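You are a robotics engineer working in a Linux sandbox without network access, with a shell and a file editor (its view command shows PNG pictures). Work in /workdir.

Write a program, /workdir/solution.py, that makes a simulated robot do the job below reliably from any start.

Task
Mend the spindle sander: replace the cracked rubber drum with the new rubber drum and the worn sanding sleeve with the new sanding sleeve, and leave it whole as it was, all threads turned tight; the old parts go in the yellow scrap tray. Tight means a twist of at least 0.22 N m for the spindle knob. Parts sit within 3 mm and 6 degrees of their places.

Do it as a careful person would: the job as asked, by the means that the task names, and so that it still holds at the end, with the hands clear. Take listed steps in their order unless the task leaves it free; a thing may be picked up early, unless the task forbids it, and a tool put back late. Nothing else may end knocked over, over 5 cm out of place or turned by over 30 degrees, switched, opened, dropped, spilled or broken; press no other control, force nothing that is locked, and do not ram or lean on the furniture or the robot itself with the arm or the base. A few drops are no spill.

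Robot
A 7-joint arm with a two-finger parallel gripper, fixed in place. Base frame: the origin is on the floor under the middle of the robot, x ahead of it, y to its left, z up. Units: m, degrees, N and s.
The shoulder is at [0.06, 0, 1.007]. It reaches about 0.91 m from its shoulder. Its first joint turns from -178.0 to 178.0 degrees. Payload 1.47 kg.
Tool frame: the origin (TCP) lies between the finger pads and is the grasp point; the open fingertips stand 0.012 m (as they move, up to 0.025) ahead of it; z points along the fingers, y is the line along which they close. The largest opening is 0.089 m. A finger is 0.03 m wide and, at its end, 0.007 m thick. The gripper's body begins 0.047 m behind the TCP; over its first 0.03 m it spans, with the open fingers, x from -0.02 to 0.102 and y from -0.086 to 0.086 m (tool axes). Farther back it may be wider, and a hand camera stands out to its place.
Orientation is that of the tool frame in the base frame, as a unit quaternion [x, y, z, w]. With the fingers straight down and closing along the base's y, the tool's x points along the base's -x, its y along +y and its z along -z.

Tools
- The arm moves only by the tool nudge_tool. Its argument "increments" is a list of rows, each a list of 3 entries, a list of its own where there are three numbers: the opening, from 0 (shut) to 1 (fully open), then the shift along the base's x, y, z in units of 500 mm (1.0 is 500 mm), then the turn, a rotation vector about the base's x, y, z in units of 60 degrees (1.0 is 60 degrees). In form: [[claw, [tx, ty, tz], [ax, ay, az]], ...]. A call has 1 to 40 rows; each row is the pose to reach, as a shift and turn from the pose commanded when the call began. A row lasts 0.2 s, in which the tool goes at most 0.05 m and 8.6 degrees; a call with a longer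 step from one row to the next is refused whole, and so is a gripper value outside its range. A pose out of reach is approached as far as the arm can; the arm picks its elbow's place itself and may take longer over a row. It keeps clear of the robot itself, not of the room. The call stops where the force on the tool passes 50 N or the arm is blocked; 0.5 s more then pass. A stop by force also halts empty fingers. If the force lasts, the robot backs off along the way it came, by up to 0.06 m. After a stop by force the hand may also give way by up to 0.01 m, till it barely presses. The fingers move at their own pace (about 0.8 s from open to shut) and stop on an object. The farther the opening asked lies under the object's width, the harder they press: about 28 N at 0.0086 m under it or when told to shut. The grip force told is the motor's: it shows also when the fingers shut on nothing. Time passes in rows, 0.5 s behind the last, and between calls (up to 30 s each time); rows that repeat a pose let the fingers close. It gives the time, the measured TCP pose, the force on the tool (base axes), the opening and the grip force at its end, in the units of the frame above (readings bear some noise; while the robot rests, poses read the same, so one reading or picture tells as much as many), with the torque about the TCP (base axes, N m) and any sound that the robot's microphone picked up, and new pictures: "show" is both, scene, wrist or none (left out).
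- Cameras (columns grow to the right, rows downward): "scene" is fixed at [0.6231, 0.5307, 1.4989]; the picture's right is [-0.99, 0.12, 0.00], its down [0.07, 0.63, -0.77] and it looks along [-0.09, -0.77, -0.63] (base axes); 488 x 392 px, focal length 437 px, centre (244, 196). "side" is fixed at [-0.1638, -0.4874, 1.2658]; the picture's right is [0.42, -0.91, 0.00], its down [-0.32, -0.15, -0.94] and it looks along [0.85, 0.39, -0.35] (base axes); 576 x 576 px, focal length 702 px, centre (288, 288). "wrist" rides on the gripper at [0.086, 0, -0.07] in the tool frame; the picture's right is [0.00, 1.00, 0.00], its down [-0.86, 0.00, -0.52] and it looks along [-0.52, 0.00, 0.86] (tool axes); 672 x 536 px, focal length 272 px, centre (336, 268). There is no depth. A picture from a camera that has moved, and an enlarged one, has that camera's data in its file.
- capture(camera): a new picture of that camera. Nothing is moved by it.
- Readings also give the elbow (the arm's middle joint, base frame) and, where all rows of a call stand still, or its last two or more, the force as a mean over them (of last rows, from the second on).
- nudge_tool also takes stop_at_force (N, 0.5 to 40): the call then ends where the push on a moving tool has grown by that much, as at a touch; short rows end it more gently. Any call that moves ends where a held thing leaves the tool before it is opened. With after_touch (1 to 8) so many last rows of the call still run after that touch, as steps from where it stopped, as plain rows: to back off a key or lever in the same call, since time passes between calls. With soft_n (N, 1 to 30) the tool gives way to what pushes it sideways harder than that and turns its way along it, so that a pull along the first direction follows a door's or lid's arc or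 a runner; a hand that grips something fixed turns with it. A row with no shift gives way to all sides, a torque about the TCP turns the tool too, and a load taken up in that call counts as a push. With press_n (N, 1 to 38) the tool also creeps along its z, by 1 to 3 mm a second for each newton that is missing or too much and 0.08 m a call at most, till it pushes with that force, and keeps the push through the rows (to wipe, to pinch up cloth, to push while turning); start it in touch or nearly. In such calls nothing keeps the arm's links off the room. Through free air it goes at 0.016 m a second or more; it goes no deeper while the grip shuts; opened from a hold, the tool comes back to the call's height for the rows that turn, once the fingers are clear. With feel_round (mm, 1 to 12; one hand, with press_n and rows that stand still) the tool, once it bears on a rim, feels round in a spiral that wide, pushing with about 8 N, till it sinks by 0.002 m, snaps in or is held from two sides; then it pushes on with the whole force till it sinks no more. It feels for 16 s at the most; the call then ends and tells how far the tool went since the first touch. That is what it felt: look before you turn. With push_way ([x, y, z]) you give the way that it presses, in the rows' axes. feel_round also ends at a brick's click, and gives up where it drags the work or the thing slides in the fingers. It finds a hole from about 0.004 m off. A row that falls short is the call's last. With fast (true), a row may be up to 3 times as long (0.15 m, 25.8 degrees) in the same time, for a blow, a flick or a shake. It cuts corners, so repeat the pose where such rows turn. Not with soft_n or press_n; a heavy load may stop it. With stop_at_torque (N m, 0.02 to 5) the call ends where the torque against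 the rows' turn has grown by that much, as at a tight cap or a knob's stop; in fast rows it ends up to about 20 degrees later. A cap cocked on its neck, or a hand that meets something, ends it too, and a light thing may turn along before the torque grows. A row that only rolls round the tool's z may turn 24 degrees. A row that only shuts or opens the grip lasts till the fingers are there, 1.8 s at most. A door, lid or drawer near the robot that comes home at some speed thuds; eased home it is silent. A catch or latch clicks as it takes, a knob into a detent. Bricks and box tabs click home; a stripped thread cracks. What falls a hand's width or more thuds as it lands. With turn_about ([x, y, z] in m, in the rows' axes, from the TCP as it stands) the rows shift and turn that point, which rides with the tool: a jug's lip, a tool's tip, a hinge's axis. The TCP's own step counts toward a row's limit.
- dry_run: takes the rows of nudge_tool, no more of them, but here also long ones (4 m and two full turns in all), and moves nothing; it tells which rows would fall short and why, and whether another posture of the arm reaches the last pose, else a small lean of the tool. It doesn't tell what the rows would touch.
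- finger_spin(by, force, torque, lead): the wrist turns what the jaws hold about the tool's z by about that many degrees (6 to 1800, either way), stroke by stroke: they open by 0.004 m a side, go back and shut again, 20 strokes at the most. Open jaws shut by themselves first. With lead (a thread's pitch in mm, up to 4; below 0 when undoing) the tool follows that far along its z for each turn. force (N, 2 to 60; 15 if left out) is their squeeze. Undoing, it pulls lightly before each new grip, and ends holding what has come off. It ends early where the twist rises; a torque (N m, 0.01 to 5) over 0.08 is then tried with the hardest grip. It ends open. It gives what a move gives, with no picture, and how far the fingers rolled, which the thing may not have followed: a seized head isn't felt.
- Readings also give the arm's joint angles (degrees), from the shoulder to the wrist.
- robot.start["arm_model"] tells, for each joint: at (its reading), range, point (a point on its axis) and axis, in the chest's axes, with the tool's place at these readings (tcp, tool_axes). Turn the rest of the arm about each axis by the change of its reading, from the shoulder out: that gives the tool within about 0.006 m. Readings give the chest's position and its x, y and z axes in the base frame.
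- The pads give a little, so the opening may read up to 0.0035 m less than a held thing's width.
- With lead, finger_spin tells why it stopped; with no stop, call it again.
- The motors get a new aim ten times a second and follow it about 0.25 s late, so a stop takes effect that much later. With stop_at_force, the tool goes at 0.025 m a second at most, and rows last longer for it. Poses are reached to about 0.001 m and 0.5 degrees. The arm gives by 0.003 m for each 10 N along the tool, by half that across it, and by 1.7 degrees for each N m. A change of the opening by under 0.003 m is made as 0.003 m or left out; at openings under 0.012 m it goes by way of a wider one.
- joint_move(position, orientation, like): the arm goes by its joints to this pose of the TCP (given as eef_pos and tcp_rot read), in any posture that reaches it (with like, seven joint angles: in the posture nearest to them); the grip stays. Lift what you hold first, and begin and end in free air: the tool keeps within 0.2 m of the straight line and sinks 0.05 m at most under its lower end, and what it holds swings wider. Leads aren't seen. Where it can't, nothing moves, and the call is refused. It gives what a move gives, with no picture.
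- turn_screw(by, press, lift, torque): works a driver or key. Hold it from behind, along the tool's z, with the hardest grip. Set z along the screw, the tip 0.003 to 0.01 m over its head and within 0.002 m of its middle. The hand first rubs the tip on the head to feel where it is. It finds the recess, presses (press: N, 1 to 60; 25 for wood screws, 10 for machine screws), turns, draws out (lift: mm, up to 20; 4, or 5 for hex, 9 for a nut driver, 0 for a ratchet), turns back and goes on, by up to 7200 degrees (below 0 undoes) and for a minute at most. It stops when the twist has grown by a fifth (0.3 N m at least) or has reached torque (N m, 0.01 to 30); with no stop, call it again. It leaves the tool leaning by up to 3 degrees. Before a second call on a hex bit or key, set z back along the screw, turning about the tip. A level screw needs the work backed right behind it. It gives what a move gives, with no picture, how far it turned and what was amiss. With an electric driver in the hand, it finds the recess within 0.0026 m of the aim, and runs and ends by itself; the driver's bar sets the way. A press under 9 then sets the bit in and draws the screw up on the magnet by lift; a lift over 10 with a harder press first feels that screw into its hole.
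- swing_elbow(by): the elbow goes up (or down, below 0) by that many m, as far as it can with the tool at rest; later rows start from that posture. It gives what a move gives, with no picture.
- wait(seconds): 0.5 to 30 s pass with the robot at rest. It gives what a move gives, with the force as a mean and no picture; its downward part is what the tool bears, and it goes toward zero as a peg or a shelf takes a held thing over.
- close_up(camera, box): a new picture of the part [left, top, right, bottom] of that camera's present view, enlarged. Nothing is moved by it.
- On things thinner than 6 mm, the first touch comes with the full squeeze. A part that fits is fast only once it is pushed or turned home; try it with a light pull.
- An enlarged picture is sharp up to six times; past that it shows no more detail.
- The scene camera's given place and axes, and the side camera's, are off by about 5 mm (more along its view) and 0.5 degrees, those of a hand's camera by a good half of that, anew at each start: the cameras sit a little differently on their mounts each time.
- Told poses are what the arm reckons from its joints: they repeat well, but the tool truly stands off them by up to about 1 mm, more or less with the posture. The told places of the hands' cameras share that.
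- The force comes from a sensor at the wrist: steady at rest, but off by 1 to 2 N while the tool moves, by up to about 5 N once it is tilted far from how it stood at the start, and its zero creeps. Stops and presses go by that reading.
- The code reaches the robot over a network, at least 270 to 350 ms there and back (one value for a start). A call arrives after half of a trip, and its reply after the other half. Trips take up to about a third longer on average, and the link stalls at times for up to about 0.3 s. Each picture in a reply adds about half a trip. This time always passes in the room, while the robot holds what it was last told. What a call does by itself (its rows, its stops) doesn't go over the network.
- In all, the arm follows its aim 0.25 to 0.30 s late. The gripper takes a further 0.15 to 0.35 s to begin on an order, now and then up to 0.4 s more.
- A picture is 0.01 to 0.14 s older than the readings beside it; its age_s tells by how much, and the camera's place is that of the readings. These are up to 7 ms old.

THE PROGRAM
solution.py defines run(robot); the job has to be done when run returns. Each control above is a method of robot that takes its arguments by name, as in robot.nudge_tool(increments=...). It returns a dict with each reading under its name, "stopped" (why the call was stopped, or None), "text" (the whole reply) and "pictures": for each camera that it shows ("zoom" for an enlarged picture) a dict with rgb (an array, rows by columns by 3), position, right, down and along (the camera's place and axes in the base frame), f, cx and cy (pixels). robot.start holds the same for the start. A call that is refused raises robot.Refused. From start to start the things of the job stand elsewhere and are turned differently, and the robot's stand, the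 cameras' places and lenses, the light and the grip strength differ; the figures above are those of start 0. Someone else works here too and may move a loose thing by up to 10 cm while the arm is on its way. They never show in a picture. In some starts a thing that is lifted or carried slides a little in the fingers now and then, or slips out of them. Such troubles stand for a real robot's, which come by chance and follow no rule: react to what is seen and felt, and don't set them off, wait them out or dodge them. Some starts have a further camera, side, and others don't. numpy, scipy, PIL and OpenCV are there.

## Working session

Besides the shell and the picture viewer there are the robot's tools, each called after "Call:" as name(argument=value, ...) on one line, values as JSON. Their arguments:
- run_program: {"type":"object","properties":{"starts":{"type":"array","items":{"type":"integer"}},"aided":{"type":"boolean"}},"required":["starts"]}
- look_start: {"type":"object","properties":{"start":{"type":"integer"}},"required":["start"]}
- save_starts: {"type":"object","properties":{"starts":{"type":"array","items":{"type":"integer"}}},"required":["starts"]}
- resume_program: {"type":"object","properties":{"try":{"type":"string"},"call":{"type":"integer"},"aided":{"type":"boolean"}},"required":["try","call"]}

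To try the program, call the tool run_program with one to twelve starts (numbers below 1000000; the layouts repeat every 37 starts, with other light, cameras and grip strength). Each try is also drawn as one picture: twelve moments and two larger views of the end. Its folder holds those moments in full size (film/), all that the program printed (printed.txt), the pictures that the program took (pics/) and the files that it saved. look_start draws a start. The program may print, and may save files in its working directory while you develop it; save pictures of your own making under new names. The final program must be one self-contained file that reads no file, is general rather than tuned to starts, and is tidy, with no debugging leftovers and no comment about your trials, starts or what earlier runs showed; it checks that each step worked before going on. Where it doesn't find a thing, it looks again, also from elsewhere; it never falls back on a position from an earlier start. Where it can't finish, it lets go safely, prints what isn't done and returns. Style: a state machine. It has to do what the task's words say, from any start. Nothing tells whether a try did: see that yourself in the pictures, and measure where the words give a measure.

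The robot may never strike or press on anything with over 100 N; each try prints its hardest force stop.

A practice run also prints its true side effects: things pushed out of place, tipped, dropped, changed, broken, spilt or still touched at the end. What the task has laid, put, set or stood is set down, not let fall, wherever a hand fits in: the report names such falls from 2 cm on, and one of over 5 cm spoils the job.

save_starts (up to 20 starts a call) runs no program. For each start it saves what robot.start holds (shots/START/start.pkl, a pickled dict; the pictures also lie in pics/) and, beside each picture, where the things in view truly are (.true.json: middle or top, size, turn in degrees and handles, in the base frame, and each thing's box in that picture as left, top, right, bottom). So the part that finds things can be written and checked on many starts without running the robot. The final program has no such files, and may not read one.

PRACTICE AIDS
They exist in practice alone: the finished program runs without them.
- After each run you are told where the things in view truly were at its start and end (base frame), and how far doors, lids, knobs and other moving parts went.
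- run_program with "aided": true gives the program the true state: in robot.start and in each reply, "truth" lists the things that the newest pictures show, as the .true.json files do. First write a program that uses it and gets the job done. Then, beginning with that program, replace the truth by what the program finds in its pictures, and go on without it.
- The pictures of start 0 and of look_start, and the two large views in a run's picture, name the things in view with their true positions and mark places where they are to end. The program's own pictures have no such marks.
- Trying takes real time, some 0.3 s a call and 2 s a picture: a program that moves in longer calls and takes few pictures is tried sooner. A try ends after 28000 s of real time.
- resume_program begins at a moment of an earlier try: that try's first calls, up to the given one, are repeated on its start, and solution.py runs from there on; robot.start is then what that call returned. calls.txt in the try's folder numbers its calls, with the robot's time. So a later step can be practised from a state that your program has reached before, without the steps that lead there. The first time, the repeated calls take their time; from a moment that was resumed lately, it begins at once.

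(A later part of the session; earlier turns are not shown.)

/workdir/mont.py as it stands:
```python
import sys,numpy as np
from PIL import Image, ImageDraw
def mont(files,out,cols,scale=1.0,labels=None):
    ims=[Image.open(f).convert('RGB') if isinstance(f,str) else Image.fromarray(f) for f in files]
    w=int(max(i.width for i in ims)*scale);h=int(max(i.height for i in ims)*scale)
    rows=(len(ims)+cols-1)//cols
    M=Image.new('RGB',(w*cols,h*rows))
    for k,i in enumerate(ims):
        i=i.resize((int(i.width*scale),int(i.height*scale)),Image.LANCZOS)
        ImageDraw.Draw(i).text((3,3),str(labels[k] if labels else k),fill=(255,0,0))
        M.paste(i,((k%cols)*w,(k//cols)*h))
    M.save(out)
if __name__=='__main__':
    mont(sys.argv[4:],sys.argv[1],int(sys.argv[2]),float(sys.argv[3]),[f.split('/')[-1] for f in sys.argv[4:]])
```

Call:
run_program(starts=[1,2,3,6,23,34,7,32], aided=true)

```text
start 1: the program ran to its end; ended at 54 s after 36 calls; force stops 0; side effects: none; picture: runs/014_start1/film.png
truly, at the start (base frame, m): new rubber drum middle [0.276, -0.36, 0.77], turned 118.0 degrees; new sanding sleeve middle [0.511, -0.596, 0.77], turned -87.0 degrees; top flange middle [0.484, -0.4, 0.892], turned -135.0 degrees; spindle spacer middle [0.484, -0.4, 0.906], turned -135.0 degrees; spindle knob middle [0.484, -0.4, 0.925], turned -135.0 degrees; worn sanding sleeve middle [0.484, -0.4, 0.857], turned -135.0 degrees; yellow scrap tray top [0.551, -0.227, 0.744], turned -112.0 degrees
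truly, at the end (base frame, m): new rubber drum middle [0.276, -0.36, 0.77], turned 118.0 degrees; new sanding sleeve middle [0.511, -0.596, 0.77], turned -87.0 degrees; top flange middle [0.484, -0.4, 0.892], turned -135.0 degrees; spindle spacer middle [0.484, -0.4, 0.906], turned -135.0 degrees; spindle knob middle [0.484, -0.4, 0.925], turned -135.0 degrees; worn sanding sleeve middle [0.484, -0.4, 0.857], turned -135.0 degrees; yellow scrap tray top [0.551, -0.227, 0.744], turned -112.0 degrees; sander leaflet middle [0.715, -0.427, 0.873], turned -134.0 degrees; scrap tray middle [0.551, -0.227, 0.755], turned -112.0 degrees
jmove t 2.4 [0.4841, -0.3997, 1.1201] [-0.384, 0.923, 0.002, -0.001] F [-0.1, 0.0, -0.3] T [0.0, 0.0, 0.0] op 0.0888 0.0 STOP None
go t 5.4 [0.4836, -0.4, 0.9844] [-0.38, 0.925, -0.001, 0.001] F [0.0, -0.2, -0.4] T [0.04, 0.0, 0.01] op 0.0888 0.1 STOP None
go t 9.9 [0.4844, -0.3997, 1.0206] [0.924, -0.382, 0.002, -0.002] F [0.1, 0.0, -0.3] T [0.0, 0.02, 0.0] op 0.0888 0.0 STOP None
go t 13.8 [0.4839, -0.4002, 0.985] [0.923, 0.385, 0.0, 0.002] F [0.6, 0.0, 0.0] T [0.0, 0.06, 0.01] op 0.0888 0.1 STOP None
go t 16.8 [0.4832, -0.3999, 1.1201] [0.925, 0.379, -0.002, 0.0] F [0.0, 0.1, 0.0] T [-0.01, 0.02, 0.01] op 0.0888 0.0 STOP None
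move t 19.8 [0.4362, -0.4485, 1.0112] [0.909, 0.379, 0.162, -0.064] F [-0.3, 0.0, -0.3] T [0.01, -0.05, -0.01] op 0.0888 0.0 STOP None
move t 23.4 [0.5324, -0.3522, 1.0114] [0.911, 0.376, -0.158, 0.063] F [0.5, -0.1, 0.3] T [0.02, 0.05, -0.03] op 0.0888 0.1 STOP None
move t 26.2 [0.5235, -0.4111, 1.0168] [0.919, 0.38, -0.085, -0.063] F [0.2, -0.3, -0.1] T [0.04, 0.03, -0.01] op 0.0888 0.2 STOP None
go t 29.1 [0.4843, -0.4002, 1.0382] [0.924, 0.384, 0.002, -0.001] F [0.2, 0.1, -0.1] T [-0.03, 0.02, 0.0] op 0.0888 0.0 STOP None
go t 31.0 [0.5514, -0.2271, 1.0007] [0.924, 0.383, 0.001, 0.0] F [0.3, -0.1, -0.1] T [0.01, 0.02, 0.0] op 0.0888 0.0 STOP None
go t 34.3 [0.4835, -0.3994, 1.0411] [0.924, 0.383, -0.003, -0.001] F [0.1, 0.0, -0.1] T [-0.01, 0.01, 0.0] op 0.0888 0.0 STOP None
go t 39.8 [0.276, -0.3594, 0.9994] [-0.38, 0.925, -0.001, 0.001] F [0.0, 0.2, -0.1] T [-0.02, 0.01, 0.01] op 0.0581 0.1 STOP None
go t 42.2 [0.2764, -0.3601, 0.8695] [-0.386, 0.923, 0.004, 0.0] F [0.2, -0.2, -0.1] T [0.03, 0.03, -0.02] op 0.0581 0.0 STOP None
go t 45.3 [0.2759, -0.3599, 1.0004] [-0.382, 0.924, -0.001, -0.001] F [0.3, -0.1, -0.1] T [0.0, 0.05, 0.0] op 0.0581 0.0 STOP None
go t 48.7 [0.4628, -0.5476, 1.0] [-0.382, 0.924, -0.002, -0.001] F [0.1, 0.3, -0.2] T [-0.04, 0.01, -0.01] op 0.0581 0.0 STOP None
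go t 51.2 [0.4692, -0.5547, 0.9789] [-0.381, 0.925, -0.005, -0.001] F [0.0, 0.3, -0.5] T [-0.05, 0.0, 0.01] op 0.0581 0.0 STOP None
go t 54.2 [0.4694, -0.5547, 0.9775] [-0.381, 0.925, -0.004, 0.0] F [0.1, 0.0, -0.4] T [0.0, 0.01, 0.01] op 0.0581 0.0 STOP None

start 2: the program ran to its end; ended at 51 s after 36 calls; force stops 0; side effects: none; picture: runs/014_start2/film.png
truly, at the start (base frame, m): new rubber drum middle [0.504, -0.427, 0.77], turned -27.0 degrees; new sanding sleeve middle [0.359, -0.291, 0.77], turned -82.0 degrees; top flange middle [0.59, -0.294, 0.892], turned -135.0 degrees; spindle spacer middle [0.59, -0.294, 0.906], turned -135.0 degrees; spindle knob middle [0.59, -0.294, 0.925], turned -135.0 degrees; worn sanding sleeve middle [0.59, -0.294, 0.857], turned -135.0 degrees; yellow scrap tray top [0.722, -0.118, 0.744], turned -126.0 degrees
truly, at the end (base frame, m): new rubber drum middle [0.504, -0.427, 0.77], turned -27.0 degrees; new sanding sleeve middle [0.359, -0.291, 0.77], turned -82.0 degrees; top flange middle [0.59, -0.294, 0.892], turned -135.0 degrees; spindle spacer middle [0.59, -0.294, 0.906], turned -135.0 degrees; spindle knob middle [0.59, -0.294, 0.925], turned -135.0 degrees; worn sanding sleeve middle [0.59, -0.294, 0.857], turned -135.0 degrees; yellow scrap tray top [0.722, -0.118, 0.744], turned -126.0 degrees; sander leaflet middle [0.745, -0.416, 0.873], turned -135.0 degrees
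jmove t 2.7 [0.5902, -0.2944, 1.1205] [-0.383, 0.924, 0.001, 0.0] F [0.1, 0.3, 0.2] T [-0.06, 0.0, -0.02] op 0.0889 0.1 STOP None
go t 5.6 [0.5893, -0.294, 0.9852] [-0.384, 0.924, -0.001, 0.0] F [-0.3, -0.2, 0.2] T [0.01, -0.05, -0.01] op 0.0889 0.0 STOP None
go t 10.0 [0.5908, -0.2937, 1.0191] [0.925, -0.381, 0.001, -0.001] F [-0.2, -0.1, 0.1] T [0.01, -0.04, -0.01] op 0.0889 0.1 STOP None
go t 13.8 [0.5895, -0.2941, 0.985] [0.925, 0.38, 0.0, 0.001] F [0.3, -0.1, 0.3] T [0.0, 0.05, 0.0] op 0.0889 0.1 STOP None
go t 16.7 [0.5904, -0.2933, 1.1204] [0.923, 0.384, 0.0, 0.002] F [-0.2, 0.0, 0.3] T [0.0, -0.05, -0.01] op 0.0889 0.0 STOP None
move t 19.6 [0.541, -0.3431, 1.0114] [0.91, 0.375, 0.161, -0.07] F [0.1, -0.1, 0.0] T [0.0, 0.0, 0.0] op 0.0889 0.0 STOP None
move t 22.4 [0.6389, -0.2454, 1.0121] [0.91, 0.376, -0.161, 0.068] F [0.0, 0.4, -0.1] T [-0.06, -0.02, 0.0] op 0.0889 0.2 STOP None
move t 24.3 [0.6354, -0.264, 1.0129] [0.915, 0.379, -0.137, 0.027] F [-0.1, 0.3, 0.1] T [-0.04, -0.04, 0.01] op 0.0889 0.1 STOP None
go t 26.6 [0.5903, -0.2936, 1.0401] [0.924, 0.381, -0.003, 0.003] F [-0.1, 0.1, 0.1] T [-0.02, -0.02, -0.01] op 0.0889 0.1 STOP None
go t 29.5 [0.7214, -0.1189, 1.0016] [0.923, 0.386, 0.003, -0.001] F [-0.3, 0.2, 0.4] T [-0.04, -0.05, -0.02] op 0.0889 0.2 STOP None
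go t 32.1 [0.5897, -0.2927, 1.0383] [0.924, 0.384, 0.002, -0.002] F [0.1, 0.2, 0.0] T [-0.01, -0.02, -0.01] op 0.0889 0.0 STOP None
go t 38.4 [0.5043, -0.427, 1.0004] [-0.38, 0.925, 0.0, 0.003] F [-0.4, 0.3, 0.0] T [-0.05, -0.08, -0.02] op 0.0581 0.2 STOP None
go t 40.9 [0.5041, -0.4267, 0.8697] [-0.384, 0.923, -0.001, 0.0] F [0.0, 0.2, 0.2] T [-0.04, -0.01, -0.01] op 0.0581 0.1 STOP None
go t 43.7 [0.5038, -0.4269, 0.9997] [-0.384, 0.923, 0.001, 0.0] F [-0.1, -0.1, -0.5] T [0.0, -0.02, -0.03] op 0.0581 0.0 STOP None
go t 45.7 [0.3599, -0.2909, 1.0003] [-0.38, 0.925, 0.0, 0.0] F [0.0, 0.4, 0.0] T [-0.07, -0.02, 0.0] op 0.0581 0.0 STOP None
go t 48.3 [0.3584, -0.2914, 0.8701] [-0.384, 0.923, 0.001, -0.002] F [-0.3, 0.3, -0.2] T [-0.05, -0.06, 0.01] op 0.0581 0.1 STOP None
go t 51.2 [0.3589, -0.2906, 1.0] [-0.381, 0.925, -0.001, 0.0] F [0.0, 0.0, -0.2] T [-0.01, -0.01, -0.01] op 0.0581 0.1 STOP None

start 3: the program ran to its end; ended at 51 s after 36 calls; force stops 0; side effects: none; picture: runs/014_start3/film.png
truly, at the start (base frame, m): new rubber drum middle [0.249, -0.331, 0.77], turned -37.0 degrees; new sanding sleeve middle [0.378, -0.465, 0.77], turned 43.0 degrees; top flange middle [0.449, -0.294, 0.892], turned -135.0 degrees; spindle spacer middle [0.449, -0.294, 0.906], turned -135.0 degrees; spindle knob middle [0.449, -0.294, 0.925], turned -135.0 degrees; worn sanding sleeve middle [0.449, -0.294, 0.857], turned -135.0 degrees; yellow scrap tray top [0.563, -0.088, 0.744], turned -114.0 degrees
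truly, at the end (base frame, m): new rubber drum middle [0.249, -0.331, 0.77], turned -37.0 degrees; new sanding sleeve middle [0.378, -0.465, 0.77], turned 43.0 degrees; top flange middle [0.449, -0.294, 0.892], turned -135.0 degrees; spindle spacer middle [0.449, -0.294, 0.906], turned -135.0 degrees; spindle knob middle [0.449, -0.294, 0.925], turned -135.0 degrees; worn sanding sleeve middle [0.449, -0.294, 0.857], turned -135.0 degrees; yellow scrap tray top [0.563, -0.088, 0.744], turned -114.0 degrees; sander leaflet middle [0.667, -0.351, 0.873], turned -137.0 degrees
jmove t 2.6 [0.448, -0.2947, 1.1201] [-0.383, 0.924, -0.001, 0.0] F [0.0, 0.1, 0.1] T [-0.02, 0.0, 0.0] op 0.0889 0.0 STOP None
go t 6.2 [0.4497, -0.293, 0.9852] [-0.383, 0.924, -0.001, 0.0] F [-0.2, 0.0, -0.1] T [0.0, -0.02, 0.0] op 0.0889 0.1 STOP None
go t 10.6 [0.4494, -0.2942, 1.0208] [0.924, -0.383, 0.0, 0.002] F [-0.1, 0.2, -0.5] T [-0.02, -0.01, -0.01] op 0.0889 0.0 STOP None
go t 14.4 [0.4492, -0.2943, 0.9839] [0.923, 0.384, -0.002, 0.001] F [0.0, -0.2, 0.0] T [0.02, 0.0, 0.0] op 0.0889 0.0 STOP None
go t 17.2 [0.4488, -0.2942, 1.1199] [0.924, 0.383, 0.002, -0.001] F [0.2, -0.5, -0.5] T [0.07, 0.02, 0.0] op 0.0889 0.1 STOP None
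move t 20.1 [0.4007, -0.3423, 1.0125] [0.911, 0.374, 0.159, -0.066] F [-0.5, 0.2, 0.1] T [-0.07, -0.07, -0.03] op 0.0889 0.1 STOP None
move t 22.5 [0.4974, -0.2466, 1.0121] [0.911, 0.375, -0.158, 0.067] F [0.4, -0.9, -0.3] T [0.09, 0.09, -0.05] op 0.0889 0.1 STOP None
move t 25.5 [0.486, -0.3285, 1.0165] [0.914, 0.384, -0.05, -0.119] F [0.2, 0.0, -1.0] T [0.03, 0.06, 0.0] op 0.0889 0.1 STOP None
go t 28.1 [0.449, -0.2948, 1.0402] [0.925, 0.381, -0.002, -0.001] F [0.0, 0.0, -0.6] T [0.0, 0.0, 0.0] op 0.0889 0.0 STOP None
go t 30.2 [0.5637, -0.0886, 1.0002] [0.925, 0.381, -0.002, 0.0] F [0.0, -0.3, 0.2] T [0.03, -0.02, 0.01] op 0.0889 0.0 STOP None
go t 32.8 [0.4475, -0.2936, 1.0393] [0.923, 0.385, 0.002, -0.003] F [0.1, -0.2, -0.3] T [0.03, 0.03, 0.0] op 0.0889 0.0 STOP None
go t 38.3 [0.249, -0.3311, 1.0001] [-0.382, 0.924, 0.001, 0.002] F [-0.3, -0.1, -0.3] T [0.01, -0.03, 0.0] op 0.0581 0.0 STOP None
go t 40.6 [0.2497, -0.3307, 0.8694] [-0.382, 0.924, 0.002, -0.002] F [-0.1, 0.1, -0.1] T [-0.02, -0.01, 0.01] op 0.0581 0.0 STOP None
go t 43.4 [0.2486, -0.3309, 0.9999] [-0.386, 0.922, -0.003, 0.0] F [0.1, 0.3, -0.9] T [-0.04, 0.01, 0.0] op 0.0581 0.0 STOP None
go t 45.4 [0.3783, -0.4647, 0.9997] [-0.381, 0.925, 0.001, -0.001] F [0.2, 0.0, -0.4] T [0.01, 0.02, 0.0] op 0.0581 0.0 STOP None
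go t 47.6 [0.3786, -0.4652, 0.8712] [-0.382, 0.924, 0.0, 0.0] F [0.0, -0.5, 0.1] T [0.07, -0.03, 0.01] op 0.0581 0.1 STOP None
go t 50.5 [0.3778, -0.4645, 1.0003] [-0.382, 0.924, -0.001, 0.001] F [0.0, 0.1, -0.1] T [-0.03, 0.0, -0.01] op 0.0581 0.0 STOP None

start 6: the program ran to its end; ended at 57 s after 36 calls; force stops 0; side effects: none; picture: runs/014_start6/film.png
truly, at the start (base frame, m): new rubber drum middle [0.547, -0.154, 0.77], turned 163.0 degrees; new sanding sleeve middle [0.698, -0.182, 0.77], turned 23.0 degrees; top flange middle [0.675, 0.06, 0.892], turned -90.0 degrees; spindle spacer middle [0.675, 0.06, 0.906], turned -90.0 degrees; spindle knob middle [0.675, 0.06, 0.925], turned -90.0 degrees; worn sanding sleeve middle [0.675, 0.06, 0.857], turned -90.0 degrees; yellow scrap tray top [0.633, 0.29, 0.744], turned -105.0 degrees
truly, at the end (base frame, m): new rubber drum middle [0.547, -0.154, 0.77], turned 163.0 degrees; new sanding sleeve middle [0.698, -0.182, 0.77], turned 23.0 degrees; top flange middle [0.675, 0.06, 0.892], turned -90.0 degrees; spindle spacer middle [0.675, 0.06, 0.906], turned -90.0 degrees; spindle knob middle [0.675, 0.06, 0.925], turned -90.0 degrees; worn sanding sleeve middle [0.675, 0.06, 0.857], turned -90.0 degrees; sander leaflet middle [0.856, 0.095, 0.873], turned -89.0 degrees
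jmove t 5.5 [0.6744, 0.0601, 1.1195] [0.707, -0.707, 0.001, -0.002] F [-0.1, -0.3, 0.1] T [0.03, -0.01, 0.0] op 0.0889 0.0 STOP None
go t 8.8 [0.6747, 0.0598, 0.9851] [0.708, -0.706, 0.0, -0.001] F [0.1, -0.4, -0.2] T [0.05, 0.01, 0.0] op 0.0889 0.0 STOP None
go t 13.4 [0.6752, 0.0605, 1.0196] [1.0, -0.001, 0.001, 0.002] F [-0.3, -0.3, -0.3] T [0.05, -0.05, -0.01] op 0.0889 0.1 STOP None
go t 17.6 [0.6744, 0.0599, 0.9855] [0.708, 0.706, 0.001, 0.0] F [0.1, -0.4, 0.4] T [0.07, 0.02, 0.0] op 0.0889 0.0 STOP None
go t 20.7 [0.6746, 0.0592, 1.1186] [0.708, 0.707, 0.001, 0.0] F [0.1, -0.4, 0.0] T [0.05, 0.01, -0.01] op 0.0889 0.1 STOP None
move t 24.6 [0.675, -0.0076, 1.0118] [0.694, 0.699, 0.121, -0.121] F [0.2, -0.2, 0.1] T [0.03, 0.03, 0.0] op 0.0889 0.0 STOP None
move t 28.1 [0.675, 0.1266, 1.0104] [0.698, 0.696, -0.121, 0.123] F [-0.4, -0.4, 0.2] T [0.07, -0.06, 0.01] op 0.0889 0.0 STOP None
move t 30.2 [0.6913, 0.1057, 1.0133] [0.701, 0.703, -0.11, 0.051] F [-0.2, -0.3, 0.9] T [0.08, -0.03, 0.0] op 0.0889 0.0 STOP None
go t 32.7 [0.6743, 0.0601, 1.0391] [0.708, 0.706, -0.001, 0.0] F [0.1, -0.3, 0.2] T [0.04, 0.02, 0.0] op 0.0889 0.2 STOP None
go t 35.0 [0.6329, 0.2898, 0.9995] [0.708, 0.706, -0.002, 0.001] F [-0.1, -0.2, 0.0] T [0.04, -0.02, 0.0] op 0.0889 0.0 STOP None
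go t 37.7 [0.6751, 0.06, 1.0408] [0.707, 0.707, -0.001, -0.001] F [-0.6, 0.2, 0.1] T [-0.03, -0.08, 0.0] op 0.0889 0.1 STOP None
go t 43.2 [0.5466, -0.1544, 0.9999] [0.707, -0.707, 0.001, 0.001] F [0.2, -0.4, 0.3] T [0.05, 0.01, 0.0] op 0.0581 0.1 STOP None
go t 45.7 [0.5473, -0.1538, 0.8701] [0.708, -0.706, 0.0, 0.001] F [0.0, -0.8, 0.0] T [0.11, 0.01, 0.01] op 0.0581 0.1 STOP None
go t 49.4 [0.5471, -0.1527, 0.9997] [0.708, -0.706, -0.001, -0.001] F [-0.1, -0.5, 0.3] T [0.08, -0.01, -0.01] op 0.0581 0.1 STOP None
go t 51.2 [0.6977, -0.1832, 1.0012] [-0.705, 0.709, 0.001, 0.001] F [-0.3, -0.3, 0.9] T [0.05, -0.04, -0.01] op 0.0581 0.0 STOP None
go t 53.6 [0.6994, -0.181, 0.8693] [-0.706, 0.708, -0.001, 0.0] F [0.1, -0.4, 0.4] T [0.05, 0.0, -0.01] op 0.0581 0.1 STOP None
go t 56.4 [0.697, -0.1828, 0.9978] [0.708, -0.706, 0.001, 0.001] F [-0.2, -0.3, -0.4] T [0.05, -0.04, -0.01] op 0.0581 0.1 STOP None

start 23: the program ran to its end; ended at 48 s after 36 calls; force stops 0; side effects: none; picture: runs/014_start23/film.png
truly, at the start (base frame, m): new rubber drum middle [0.405, -0.363, 0.77], turned -81.0 degrees; new sanding sleeve middle [0.43, -0.42, 0.77], turned 132.0 degrees; top flange middle [0.555, -0.258, 0.892], turned -135.0 degrees; spindle spacer middle [0.555, -0.258, 0.906], turned -135.0 degrees; spindle knob middle [0.555, -0.258, 0.925], turned -135.0 degrees; worn sanding sleeve middle [0.555, -0.258, 0.857], turned -135.0 degrees; yellow scrap tray top [0.61, -0.064, 0.744], turned -128.0 degrees
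truly, at the end (base frame, m): new rubber drum middle [0.405, -0.363, 0.77], turned -81.0 degrees; new sanding sleeve middle [0.43, -0.42, 0.77], turned 132.0 degrees; top flange middle [0.555, -0.258, 0.892], turned -135.0 degrees; spindle spacer middle [0.555, -0.258, 0.906], turned -135.0 degrees; spindle knob middle [0.555, -0.258, 0.925], turned -135.0 degrees; worn sanding sleeve middle [0.555, -0.258, 0.857], turned -135.0 degrees; yellow scrap tray top [0.61, -0.064, 0.744], turned -128.0 degrees; sander leaflet middle [0.727, -0.366, 0.873], turned -132.0 degrees
jmove t 2.2 [0.5549, -0.2586, 1.1202] [-0.382, 0.924, 0.0, 0.0] F [-0.1, -0.1, 0.4] T [0.01, -0.02, 0.0] op 0.0888 0.2 STOP None
go t 4.9 [0.555, -0.2574, 0.9858] [-0.382, 0.924, -0.001, 0.001] F [-0.3, 0.1, 0.5] T [-0.02, -0.06, 0.0] op 0.0888 0.1 STOP None
go t 9.0 [0.5549, -0.2578, 1.0194] [0.924, -0.382, 0.001, 0.001] F [0.1, 0.3, -0.2] T [-0.05, 0.01, -0.01] op 0.0888 0.0 STOP None
go t 12.7 [0.5554, -0.2584, 0.984] [0.923, 0.386, 0.0, 0.002] F [0.0, 0.2, -0.3] T [-0.03, 0.0, 0.0] op 0.0888 0.1 STOP None
go t 15.4 [0.5548, -0.2578, 1.1205] [0.925, 0.38, -0.002, 0.0] F [-0.4, 0.4, -0.2] T [-0.06, -0.06, 0.0] op 0.0888 0.0 STOP None
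move t 18.1 [0.5069, -0.3059, 1.0125] [0.909, 0.378, 0.163, -0.065] F [0.2, 0.4, -0.2] T [-0.05, 0.0, -0.01] op 0.0888 0.2 STOP None
move t 21.3 [0.6028, -0.2101, 1.0111] [0.91, 0.377, -0.162, 0.066] F [0.1, 0.1, -0.2] T [-0.02, 0.02, -0.01] op 0.0888 0.0 STOP None
move t 23.6 [0.5918, -0.2904, 1.0159] [0.918, 0.376, -0.055, -0.11] F [-0.4, -0.1, -0.8] T [0.0, -0.04, -0.02] op 0.0888 0.0 STOP None
go t 26.5 [0.5556, -0.2574, 1.0403] [0.923, 0.384, -0.002, -0.001] F [0.1, 0.4, -0.3] T [-0.06, 0.02, 0.0] op 0.0888 0.1 STOP None
go t 28.7 [0.6099, -0.0632, 1.0008] [0.924, 0.384, 0.001, 0.0] F [0.3, 0.0, -0.2] T [-0.01, 0.04, 0.0] op 0.0888 0.1 STOP None
go t 31.2 [0.5551, -0.2577, 1.0399] [0.923, 0.384, 0.001, 0.0] F [-0.3, 0.1, -0.1] T [-0.02, -0.05, 0.0] op 0.0888 0.1 STOP None
go t 36.6 [0.405, -0.3636, 1.0004] [-0.38, 0.925, 0.0, 0.003] F [0.0, 0.4, -0.1] T [-0.05, 0.01, 0.0] op 0.058 0.1 STOP None
go t 38.8 [0.4046, -0.3625, 0.8696] [-0.384, 0.923, 0.003, 0.001] F [0.0, -0.1, -0.2] T [-0.01, -0.01, 0.0] op 0.058 0.1 STOP None
go t 42.1 [0.4052, -0.3631, 0.9999] [-0.38, 0.925, -0.002, -0.004] F [0.0, -0.1, -0.3] T [0.01, 0.0, 0.0] op 0.058 0.1 STOP None
go t 43.3 [0.4292, -0.4202, 0.9995] [-0.384, 0.923, -0.001, 0.0] F [0.3, -0.2, 0.0] T [0.02, 0.04, 0.0] op 0.058 0.0 STOP None
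go t 45.4 [0.4309, -0.4194, 0.8711] [-0.384, 0.923, 0.0, 0.001] F [-0.2, -0.1, 0.4] T [0.01, -0.04, 0.0] op 0.058 0.1 STOP None
go t 48.2 [0.4292, -0.4199, 0.9995] [-0.381, 0.925, 0.0, 0.001] F [0.1, 0.0, -0.6] T [0.0, 0.01, -0.02] op 0.058 0.0 STOP None

start 34: the program ran to its end; ended at 55 s after 36 calls; force stops 0; side effects: none; picture: runs/014_start34/film.png
truly, at the start (base frame, m): new rubber drum middle [0.188, 0.476, 0.77], turned 112.0 degrees; new sanding sleeve middle [0.428, 0.453, 0.77], turned -32.0 degrees; top flange middle [0.223, 0.59, 0.892], turned -45.0 degrees; spindle spacer middle [0.223, 0.59, 0.906], turned -45.0 degrees; spindle knob middle [0.223, 0.59, 0.925], turned -45.0 degrees; worn sanding sleeve middle [0.223, 0.59, 0.857], turned -45.0 degrees; yellow scrap tray top [0.03, 0.779, 0.744], turned -39.0 degrees
truly, at the end (base frame, m): new rubber drum middle [0.188, 0.476, 0.77], turned 112.0 degrees; new sanding sleeve middle [0.428, 0.453, 0.77], turned -32.0 degrees; top flange middle [0.223, 0.59, 0.892], turned -45.0 degrees; spindle spacer middle [0.223, 0.59, 0.906], turned -45.0 degrees; spindle knob middle [0.223, 0.59, 0.925], turned -45.0 degrees; worn sanding sleeve middle [0.223, 0.59, 0.857], turned -45.0 degrees; yellow scrap tray top [0.03, 0.779, 0.744], turned -39.0 degrees; sander leaflet middle [0.319, 0.792, 0.873], turned -43.0 degrees
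jmove t 4.4 [0.2231, 0.5902, 1.1196] [0.923, -0.384, 0.001, 0.0] F [-0.1, 0.0, -0.1] T [-0.01, -0.02, -0.01] op 0.0888 0.1 STOP None
go t 7.9 [0.2228, 0.5903, 0.9851] [0.924, -0.383, 0.001, 0.0] F [0.0, 0.1, 0.0] T [-0.01, 0.0, -0.01] op 0.0888 0.0 STOP None
go t 13.0 [0.2236, 0.5899, 1.0207] [0.924, 0.383, -0.001, 0.0] F [0.0, 0.2, -0.2] T [-0.03, 0.01, 0.0] op 0.0888 0.1 STOP None
go t 16.8 [0.2224, 0.5903, 0.9845] [0.381, 0.925, 0.002, 0.002] F [0.0, -0.1, -0.2] T [0.02, 0.0, 0.0] op 0.0888 0.0 STOP None
go t 19.6 [0.2226, 0.5897, 1.12] [0.382, 0.924, 0.001, 0.001] F [0.1, -0.2, -0.2] T [0.02, 0.01, 0.0] op 0.0888 0.0 STOP None
move t 22.5 [0.2719, 0.5404, 1.012] [0.376, 0.91, 0.064, -0.162] F [0.3, 0.1, -0.2] T [0.0, 0.04, 0.0] op 0.0888 0.2 STOP None
move t 25.4 [0.1897, 0.6241, 1.0122] [0.383, 0.916, -0.044, 0.11] F [0.0, -0.2, 0.0] T [0.02, 0.0, 0.0] op 0.0888 0.0 STOP None
move t 27.0 [0.1923, 0.6228, 1.0118] [0.382, 0.917, -0.048, 0.106] F [0.2, 0.0, 0.0] T [0.0, 0.02, -0.01] op 0.0888 0.1 STOP None
go t 29.7 [0.223, 0.5902, 1.0394] [0.383, 0.924, -0.001, 0.0] F [0.3, 0.1, 0.0] T [-0.03, 0.03, 0.0] op 0.0888 0.0 STOP None
go t 32.1 [0.1478, 0.6632, 1.0244] [0.383, 0.924, 0.0, -0.004] F [0.2, 0.2, -0.1] T [-0.04, 0.02, -0.01] op 0.0888 0.0 STOP None
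go t 35.0 [0.2215, 0.5903, 1.0388] [0.384, 0.924, 0.0, 0.001] F [0.3, 0.0, 0.1] T [-0.01, 0.05, -0.01] op 0.0888 0.2 STOP None
go t 41.3 [0.1896, 0.4763, 1.0004] [0.925, -0.38, -0.003, 0.0] F [0.3, 0.1, 0.1] T [0.0, 0.04, 0.0] op 0.058 0.1 STOP None
go t 43.7 [0.1869, 0.4747, 0.8698] [0.923, -0.384, 0.002, 0.0] F [0.2, 0.0, 0.2] T [0.0, 0.04, 0.0] op 0.058 0.0 STOP None
go t 46.4 [0.1887, 0.4758, 0.9998] [0.923, -0.384, 0.002, -0.001] F [0.1, -0.2, -0.4] T [0.01, 0.01, 0.0] op 0.058 0.1 STOP None
go t 48.7 [0.4273, 0.4545, 1.0012] [0.925, -0.38, -0.003, 0.0] F [0.2, 0.3, 0.3] T [-0.03, 0.02, 0.0] op 0.058 0.1 STOP None
go t 50.9 [0.4289, 0.4523, 0.8695] [0.925, -0.381, 0.002, 0.002] F [0.1, 0.1, 0.4] T [-0.02, 0.01, 0.0] op 0.058 0.0 STOP None
go t 54.4 [0.4273, 0.4534, 0.9996] [0.923, -0.385, 0.001, -0.001] F [0.2, 0.0, 0.1] T [0.0, 0.03, -0.01] op 0.058 0.0 STOP None

start 7: the program ran to its end; ended at 51 s after 36 calls; force stops 0; side effects: none; picture: runs/014_start7/film.png
truly, at the start (base frame, m): new rubber drum middle [0.356, -0.348, 0.77], turned -36.0 degrees; new sanding sleeve middle [0.411, -0.389, 0.77], turned -139.0 degrees; top flange middle [0.484, -0.258, 0.892], turned -135.0 degrees; spindle spacer middle [0.484, -0.258, 0.906], turned -135.0 degrees; spindle knob middle [0.484, -0.258, 0.925], turned -135.0 degrees; worn sanding sleeve middle [0.484, -0.258, 0.857], turned -135.0 degrees; yellow scrap tray top [0.603, -0.091, 0.744], turned -130.0 degrees
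truly, at the end (base frame, m): new rubber drum middle [0.356, -0.348, 0.77], turned -36.0 degrees; new sanding sleeve middle [0.411, -0.389, 0.77], turned -139.0 degrees; top flange middle [0.484, -0.258, 0.892], turned -135.0 degrees; spindle spacer middle [0.484, -0.258, 0.906], turned -135.0 degrees; spindle knob middle [0.484, -0.258, 0.925], turned -135.0 degrees; worn sanding sleeve middle [0.484, -0.258, 0.857], turned -135.0 degrees; yellow scrap tray top [0.603, -0.091, 0.744], turned -130.0 degrees; sander leaflet middle [0.69, -0.343, 0.873], turned -135.0 degrees; scrap tray middle [0.603, -0.091, 0.755], turned -130.0 degrees
jmove t 2.8 [0.4833, -0.2588, 1.1206] [-0.383, 0.924, 0.0, 0.001] F [0.0, -0.3, 0.1] T [0.05, 0.0, 0.0] op 0.0888 0.0 STOP None
go t 6.5 [0.4854, -0.2575, 0.9845] [-0.383, 0.924, 0.0, 0.001] F [0.2, -0.2, 0.2] T [0.03, 0.02, 0.01] op 0.0888 0.0 STOP None
go t 11.0 [0.484, -0.2579, 1.02] [0.923, -0.384, 0.003, 0.001] F [0.2, -0.1, 0.1] T [0.02, 0.02, 0.0] op 0.0888 0.0 STOP None
go t 15.1 [0.4833, -0.2585, 0.9844] [0.924, 0.383, 0.001, 0.0] F [0.1, 0.0, 0.3] T [0.01, 0.01, 0.0] op 0.0888 0.1 STOP None
go t 18.0 [0.4843, -0.2573, 1.1201] [0.924, 0.383, -0.002, 0.0] F [-0.1, -0.3, 0.6] T [0.05, 0.0, -0.01] op 0.0888 0.1 STOP None
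move t 20.9 [0.4358, -0.3066, 1.0121] [0.909, 0.38, 0.161, -0.065] F [0.2, -0.1, -0.2] T [0.02, 0.03, 0.01] op 0.0888 0.1 STOP None
move t 23.6 [0.5325, -0.2096, 1.0124] [0.911, 0.373, -0.16, 0.069] F [-0.1, 0.2, 0.5] T [0.0, -0.04, 0.01] op 0.0888 0.1 STOP None
move t 25.8 [0.5204, -0.2935, 1.0174] [0.915, 0.382, -0.049, -0.121] F [0.8, -0.1, 0.5] T [0.03, 0.09, 0.03] op 0.0888 0.0 STOP None
go t 27.7 [0.4836, -0.2598, 1.0378] [0.925, 0.379, -0.002, -0.004] F [0.4, -0.5, -0.2] T [0.06, 0.05, 0.01] op 0.0888 0.0 STOP None
go t 30.1 [0.6033, -0.09, 1.0019] [0.923, 0.385, 0.001, 0.002] F [-0.3, 0.2, 0.4] T [-0.04, -0.05, 0.0] op 0.0888 0.1 STOP None
go t 33.0 [0.4841, -0.2584, 1.0397] [0.924, 0.382, -0.001, -0.001] F [0.3, 0.1, 0.1] T [-0.01, 0.04, 0.0] op 0.0888 0.1 STOP None
go t 38.6 [0.3559, -0.3483, 0.9995] [-0.384, 0.923, 0.001, 0.0] F [0.0, -0.2, 0.2] T [0.04, -0.01, 0.0] op 0.058 0.1 STOP None
go t 40.9 [0.3562, -0.3477, 0.8701] [-0.381, 0.925, 0.001, -0.003] F [0.1, 0.0, -0.1] T [0.01, 0.02, 0.0] op 0.058 0.0 STOP None
go t 43.7 [0.3552, -0.3476, 1.0009] [-0.384, 0.923, -0.002, 0.001] F [0.0, -0.2, -0.1] T [0.04, 0.0, 0.0] op 0.058 0.0 STOP None
go t 45.2 [0.4116, -0.3895, 0.9997] [-0.381, 0.924, 0.001, 0.0] F [0.3, -0.2, 0.6] T [0.03, 0.03, -0.01] op 0.058 0.1 STOP None
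go t 47.6 [0.4106, -0.3886, 0.8694] [-0.385, 0.923, 0.001, 0.001] F [0.2, 0.2, 0.3] T [-0.02, 0.03, 0.01] op 0.058 0.0 STOP None
go t 50.4 [0.411, -0.3888, 0.9996] [-0.381, 0.924, 0.0, 0.001] F [-0.1, 0.1, -0.1] T [-0.01, -0.03, 0.0] op 0.058 0.0 STOP None

start 32: the program crashed; ended at 0 s after 1 calls; force stops 0; side effects: none; picture: runs/014_start32/film.png
truly, at the start (base frame, m): new rubber drum middle [0.496, -0.166, 0.77], turned 49.0 degrees; new sanding sleeve middle [0.633, -0.541, 0.77], turned 65.0 degrees; top flange middle [0.626, -0.258, 0.892], turned -135.0 degrees; spindle spacer middle [0.626, -0.258, 0.906], turned -135.0 degrees; spindle knob middle [0.626, -0.258, 0.925], turned -135.0 degrees; worn sanding sleeve middle [0.626, -0.258, 0.857], turned -135.0 degrees; yellow scrap tray top [0.651, -0.084, 0.744], turned -97.0 degrees
truly, at the end (base frame, m): new rubber drum middle [0.496, -0.166, 0.77], turned 49.0 degrees; new sanding sleeve middle [0.633, -0.541, 0.77], turned 65.0 degrees; top flange middle [0.626, -0.258, 0.892], turned -135.0 degrees; spindle spacer middle [0.626, -0.258, 0.906], turned -135.0 degrees; spindle knob middle [0.626, -0.258, 0.925], turned -135.0 degrees; worn sanding sleeve middle [0.626, -0.258, 0.857], turned -135.0 degrees; yellow scrap tray top [0.651, -0.084, 0.744], turned -97.0 degrees
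Traceback (most recent call last):
  File "solution.py", line 84, in run
    jmove(a,[k[0],k[1],1.12],sy)
    ~~~~~^^^^^^^^^^^^^^^^^^^^^^^
  File "solution.py", line 43, in jmove
    return a.note(a.r.joint_move(position=list(map(float,p)),orientation=list(map(float,down(yaw).as_quat())),like=[float(h),10,0,80,0,90,float(wrap(h-yaw))]),'jmove')
                  ~~~~~~~~~~~~~~^^^^^^^^^^^^^^^^^^^^^^^^^^^^^^^^^^^^^^^^^^^^^^^^^^^^^^^^^^^^^^^^^^^^^^^^^^^^^^^^^^^^^^^^^^^^^^^^^^^^^^^^^^^^^^^^^^^^^^^^^^^^^^
Refused: it found no way there; nothing moved
```

```bash
cd /workdir; df -h . | tail -1; cat > t_cal.py <<'E'
import numpy as np,pickle,cv2,sys
from scipy.spatial.transform import Rotation as Rot
from scipy.optimize import least_squares
def load(f):
    d=pickle.load(open(f,'rb')); p=list(d['pictures'].values())[0]; return p,d
def cam(p,x):
    R=np.array([p['right'],p['down'],p['along']]).T; R=Rot.from_matrix(R).as_matrix()
    return p['position']+R@x[:3],R@Rot.from_rotvec(x[3:6]).as_matrix()
def ring_pts(p):
    im=cv2.GaussianBlur(p['rgb'].astype(np.float32),(0,0),1.0)
    red=(im[...,0]-0.5*(im[...,1]+im[...,2]))/(im.sum(2)/3+20)
    m=(red>0.35).astype(np.uint8)
    n,l,st,_=cv2.connectedComponentsWithStats(m); k=1+np.argmax(st[1:,4])
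    c=max(cv2.findContours((l==k).astype(np.uint8),cv2.RETR_EXTERNAL,cv2.CHAIN_APPROX_NONE)[0],key=len)[:,0].astype(float)
    h=cv2.convexHull(c.astype(np.float32))
    d=np.array([cv2.pointPolygonTest(h,tuple(q),True) for q in c]); c=c[d<1.5][::4]
    e=cv2.fitEllipse(c.astype(np.float32)); n=c-np.array(e[0]); n/=np.linalg.norm(n,axis=1)[:,None]
    s=np.arange(-4,4.01,0.25); P=(c[:,None]+n[:,None]*s[None,:,None]).astype(np.float32)
    v=cv2.remap(im[...,1],P[...,0],P[...,1],cv2.INTER_CUBIC); g=np.maximum(np.gradient(v,axis=1),0)**3
    return c+n*((g*s).sum(1)/(g.sum(1)+1e-9))[:,None]+0.5
for s in (1,2,3,6,23,34,7):
    V=[load(f'runs/014_start{s}/c{i}.pkl') for i in range(8)]
    k=[t for t in V[0][1]['truth'] if t['name']=='spindle knob'][0]['centre']
    P=[ring_pts(p) for p,_ in V]
    def res(x,idx,R=None):
        out=[]
        for i in idx:
            p=V[i][0]; C,M=cam(p,x[4:]); d=np.c_[(P[i]-[p['cx'],p['cy']])/p['f'],np.ones(len(P[i]))]@M.T
            X=C+d*((x[2]-C[2])/d[:,2])[:,None]
            out.append((np.linalg.norm(X[:,:2]-x[:2],axis=1)-(R or x[3]))*1000)
        return np.concatenate(out+[x[4:7]/0.003*0.1,x[7:]/0.005*0.1])
    x0=np.r_[k[:2],0.824,0.033,np.zeros(6)]
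    for idx,R in ((range(8),None),(range(5),None),([0,1,3,4],None)):
        r=least_squares(res,x0,args=(idx,R),loss='cauchy',f_scale=0.2,x_scale=0.001)
        x=r.x; print(s,len(idx),'dxy',((x[:2]-k[:2])*1000).round(2),'z',(x[2]*1000).round(2),'R',(x[3]*1000).round(2),'t',(x[4:7]*1000).round(2),'w',np.degrees(x[7:]).round(2),'med',[float(np.median(abs(res(x,[i])[:-6])).round(2)) for i in range(8)])
E
python3 t_cal.py
```

```text
/dev/vda        252G  1.9G   80G   3% /
1 8 dxy [-0.37 -0.69] z 823.85 R 35.86 t [ 0.79 -2.62  2.09] w [ 0.08 -0.04  0.09] med [0.07, 0.08, 0.11, 0.05, 0.07, 0.03, 0.04, 0.03]
1 5 dxy [-0.38 -0.67] z 839.84 R 35.89 t [  4.87   5.8  -11.81] w [ 0.07 -1.42  2.38] med [0.04, 0.09, 0.06, 0.05, 0.05, 3.07, 3.68, 2.5]
1 4 dxy [-0.41 -0.63] z 838.96 R 35.89 t [ -5.73   5.3  -10.92] w [ 0.07  2.17 -3.55] med [0.02, 0.03, 0.28, 0.05, 0.02, 3.01, 3.5, 2.31]
2 8 dxy [-0.2  -0.33] z 823.79 R 35.81 t [-0.07 -2.38  0.54] w [-0.21  0.06 -0.13] med [0.32, 0.08, 0.07, 0.13, 0.09, 0.04, 0.08, 0.13]
2 5 dxy [-0.19 -0.45] z 727.79 R 35.9 t [ -5.57 -51.22  82.15] w [-0.12  1.97 -3.33] med [0.04, 0.11, 0.09, 0.07, 0.06, 18.42, 20.26, 16.54]
2 4 dxy [-0.25 -0.63] z 653.2 R 35.88 t [  0.52 -89.57 146.1 ] w [-0.03 -0.05 -0.13] med [0.02, 0.02, 0.37, 0.03, 0.02, 25.41, 25.49, 20.02]
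3 8 dxy [0.46 0.84] z 824.17 R 35.86 t [-1.27  0.61  2.61] w [ 0.02  0.95 -1.96] med [0.04, 0.04, 0.08, 0.06, 0.2, 0.03, 0.06, 0.12]
3 5 dxy [0.32 0.71] z 813.63 R 35.92 t [-12.55  -4.15  11.7 ] w [-0.03  5.04 -9.  ] med [0.03, 0.06, 0.03, 0.03, 0.04, 2.06, 2.57, 2.12]
3 4 dxy [0.29 0.68] z 792.71 R 35.93 t [-12.93 -15.12  29.49] w [-0.07  5.18 -9.24] med [0.03, 0.04, 0.12, 0.03, 0.03, 6.07, 7.65, 6.11]
6 8 dxy [-0.77 -0.48] z 825.32 R 35.87 t [ 0.17  2.9  -2.06] w [ 0.3   0.23 -0.42] med [0.19, 0.33, 0.04, 0.11, 0.14, 0.02, 0.07, 0.09]
6 5 dxy [-0.62 -0.4 ] z 845.22 R 35.84 t [  1.6   12.44 -19.12] w [ 0.17 -0.14 -0.16] med [0.07, 0.05, 0.03, 0.06, 0.56, 3.68, 4.77, 3.15]
6 4 dxy [-0.59 -0.34] z 819.44 R 35.84 t [ 0.74 -0.9   2.96] w [ 0.17  0.16 -0.64] med [0.07, 0.04, 0.12, 0.05, 0.56, 1.07, 1.44, 1.1]
23 8 dxy [-0.56 -1.06] z 824.89 R 36.04 t [-0.73  0.35 -2.85] w [ 0.09 -0.12  0.32] med [0.2, 0.06, 0.04, 0.22, 0.07, 0.16, 0.05, 0.25]
23 5 dxy [-0.48 -0.96] z 865.06 R 36.0 t [  0.66  21.07 -37.24] w [ 0.07 -0.55  0.9 ] med [0.14, 0.05, 0.1, 0.16, 0.06, 7.84, 9.62, 7.44]
23 4 dxy [-0.24 -0.89] z 957.63 R 35.96 t [  -1.03   68.79 -116.06] w [ 0.02  0.14 -0.48] med [0.04, 0.04, 0.42, 0.04, 0.04, 29.1, 36.94, 24.83]
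34 8 dxy [ 0.09 -0.19] z 824.06 R 35.81 t [-1.24 -0.4   7.1 ] w [ 0.35  0.59 -1.07] med [0.03, 0.08, 0.16, 0.03, 0.02, 0.02, 0.07, 0.06]
34 5 dxy [ 0.27 -0.19] z 769.43 R 35.83 t [  0.95 -28.76  53.56] w [ 0.33 -0.25  0.41] med [0.03, 0.04, 0.03, 0.03, 0.03, 10.09, 8.08, 7.96]
34 4 dxy [ 0.02 -0.17] z 830.71 R 35.82 t [-3.88  3.01  1.22] w [ 0.32  1.54 -2.65] med [0.02, 0.02, 0.22, 0.03, 0.02, 1.19, 1.03, 0.89]
7 8 dxy [ 0.21 -1.19] z 824.32 R 35.92 t [ 1.32 -0.06 -2.82] w [ 0.01 -0.51  0.07] med [0.03, 0.04, 0.09, 0.19, 0.09, 0.21, 0.05, 0.08]
7 5 dxy [ 0.15 -1.13] z 837.42 R 35.86 t [  0.6    6.71 -13.79] w [ 0.01 -0.21 -0.51] med [0.04, 0.03, 0.03, 0.05, 0.04, 2.56, 3.06, 2.81]
7 4 dxy [ 0.1  -1.07] z 791.23 R 35.87 t [  0.76 -17.03  25.67] w [ 0.04 -0.28 -0.35] med [0.02, 0.02, 0.24, 0.03, 0.02, 6.39, 8.11, 6.02]
```

```bash
cd /workdir; cat > t_col.py <<'E'
import numpy as np,pickle,json,cv2
S={}
for s in range(37):
    st=pickle.load(open(f'shots/{s}/start.pkl','rb'))
    T={t['name']:t for c in ('scene','side','wrist') for t in json.load(open(f'shots/{s}/pics/000_{c}.true.json'))['things']}
    k=np.array(T['spindle knob']['centre']); y=np.radians(T['spindle knob']['yaw']); u=np.array([np.cos(y),np.sin(y),0]); v=np.array([-u[1],u[0],0])
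    for c,p in st['pictures'].items():
        M=np.array([p['right'],p['down'],p['along']])
        def col(X):
            X=np.atleast_2d(X); q=(X-p['position'])@M.T; uv=(q[:,:2]/q[:,2:]*p['f']+[p['cx'],p['cy']]).astype(int)
            h,w=p['rgb'].shape[:2]
            ok=(uv[:,0]>0)&(uv[:,0]<w)&(uv[:,1]>0)&(uv[:,1]<h)
            return np.median(p['rgb'][uv[ok,1],uv[ok,0]],0) if ok.any() else None
        a=np.linspace(0,6.28,24); cir=np.c_[np.cos(a),np.sin(a),0*a]
        ring=np.r_[k[:2],0.824]; d=np.array(T['new rubber drum']['centre']); e=np.array(T['new sanding sleeve']['centre'])
        for n,X in dict(ring=ring+0.029*cir,plate=ring+0.055*cir,drum=d+0.004*cir,sleeve=e+0.004*cir,bench=d-[0,0,.03]+0.05*cir,tray=np.array(T['yellow scrap tray']['top'])+0.02*cir).items():
            x=col(X)
            if x is not None: S.setdefault((c,n),[]).append(x)
for (c,n),x in S.items():
    x=np.array(x)+4.; f=lambda v:np.percentile(v,[5,20,50,80,95]).round(2)
    print(c,n,'L',f(x.mean(1)).astype(int),'log r/g',f(np.log(x[:,0]/x[:,1])),'log g/b',f(np.log(x[:,1]/x[:,2])))
E
python3 t_col.py; cat > t_rect.py <<'E'
import numpy as np,pickle,cv2
from mont import mont
def rect(f,c,yaw,half,n=600):
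    d=pickle.load(open(f,'rb')); p=list(d['pictures'].values())[0]
    y=np.radians(yaw); u=np.array([np.cos(y),np.sin(y),0]); v=np.array([-u[1],u[0],0])
    g=(np.arange(n)+.5)/n*2*half-half
    X=np.array(c)+g[None,:,None]*u-g[:,None,None]*v
    q=(X-p['position'])@np.array([p['right'],p['down'],p['along']]).T; uv=(q[...,:2]/q[...,2:]*p['f']+[p['cx']-.5,p['cy']-.5]).astype(np.float32)
    return cv2.remap(p['rgb'],uv[...,0],uv[...,1],cv2.INTER_LINEAR)
g=lambda im:(255*(im/255.)**0.5).astype(np.uint8)
mont([g(rect('runs/014_start3/k0.pkl',[.449,-.294,.936],-135,.03)),rect('runs/014_start3/s0.pkl',[.449,-.294,.824],-135,.15),rect('runs/014_start3/tray.pkl',[.563,-.088,.77],-114,.1)],'v/a.png',3)
E
python3 t_rect.py
```

```text
scene ring L [ 63  69  77  91 110] log r/g [-0.01  0.24  0.48  0.57  0.67] log g/b [-0.06 -0.01  0.01  0.07  0.11]
scene plate L [110 124 140 153 176] log r/g [-0.1  -0.08 -0.06 -0.04 -0.  ] log g/b [-0.07 -0.05 -0.04 -0.01  0.03]
scene drum L [ 8 11 15 19 47] log r/g [-0.14 -0.04  0.    0.1   0.14] log g/b [-0.06 -0.02  0.05  0.12  0.17]
scene sleeve L [12 19 31 38 84] log r/g [0.07 0.75 0.84 0.97 1.07] log g/b [0.   0.23 0.34 0.42 0.49]
scene bench L [56 58 66 71 80] log r/g [0.07 0.12 0.15 0.17 0.21] log g/b [0.16 0.2  0.22 0.25 0.28]
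scene tray L [ 96 100 109 117 127] log r/g [0.12 0.15 0.18 0.2  0.22] log g/b [0.61 0.67 0.72 0.81 0.93]
wrist ring L [ 62  83  93 104 120] log r/g [0.34 0.48 0.55 0.64 0.67] log g/b [-0.06 -0.    0.02  0.04  0.1 ]
wrist plate L [141 168 185 207 234] log r/g [-0.12 -0.09 -0.07 -0.03 -0.  ] log g/b [-0.07 -0.05 -0.04 -0.01  0.03]
wrist drum L [14 17 21 42 59] log r/g [-0.09 -0.05  0.    0.05  0.13] log g/b [-0.08 -0.05  0.    0.05  0.08]
wrist sleeve L [ 7  9 35 41 46] log r/g [0.56 0.75 0.82 0.9  1.01] log g/b [0.   0.2  0.31 0.37 0.45]
wrist bench L [ 72  80  91 101 118] log r/g [0.03 0.11 0.13 0.17 0.2 ] log g/b [0.13 0.18 0.21 0.23 0.27]
wrist tray L [ 58 112 143 156 168] log r/g [-0.03  0.1   0.13  0.18  0.2 ] log g/b [-0.04  0.6   0.69  0.82  0.94]
side ring L [ 66  70  82  96 105] log r/g [0.2  0.26 0.39 0.52 0.62] log g/b [-0.05 -0.03  0.    0.04  0.07]
side plate L [ 87 102 117 142 169] log r/g [-0.1  -0.08 -0.06 -0.02  0.01] log g/b [-0.06 -0.04 -0.02 -0.01  0.01]
side drum L [  8  10  12  14 111] log r/g [-0.08 -0.04  0.    0.09  0.12] log g/b [-0.03  0.    0.07  0.11  0.16]
side sleeve L [16 20 26 33 48] log r/g [0.53 0.83 0.91 0.98 1.03] log g/b [0.18 0.31 0.38 0.45 0.52]
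side bench L [50 58 69 80 88] log r/g [0.04 0.1  0.13 0.17 0.31] log g/b [0.06 0.17 0.22 0.25 0.27]
side tray L [ 49  64 106 125 138] log r/g [0.08 0.14 0.17 0.2  0.24] log g/b [0.39 0.6  0.73 0.95 1.28]
```

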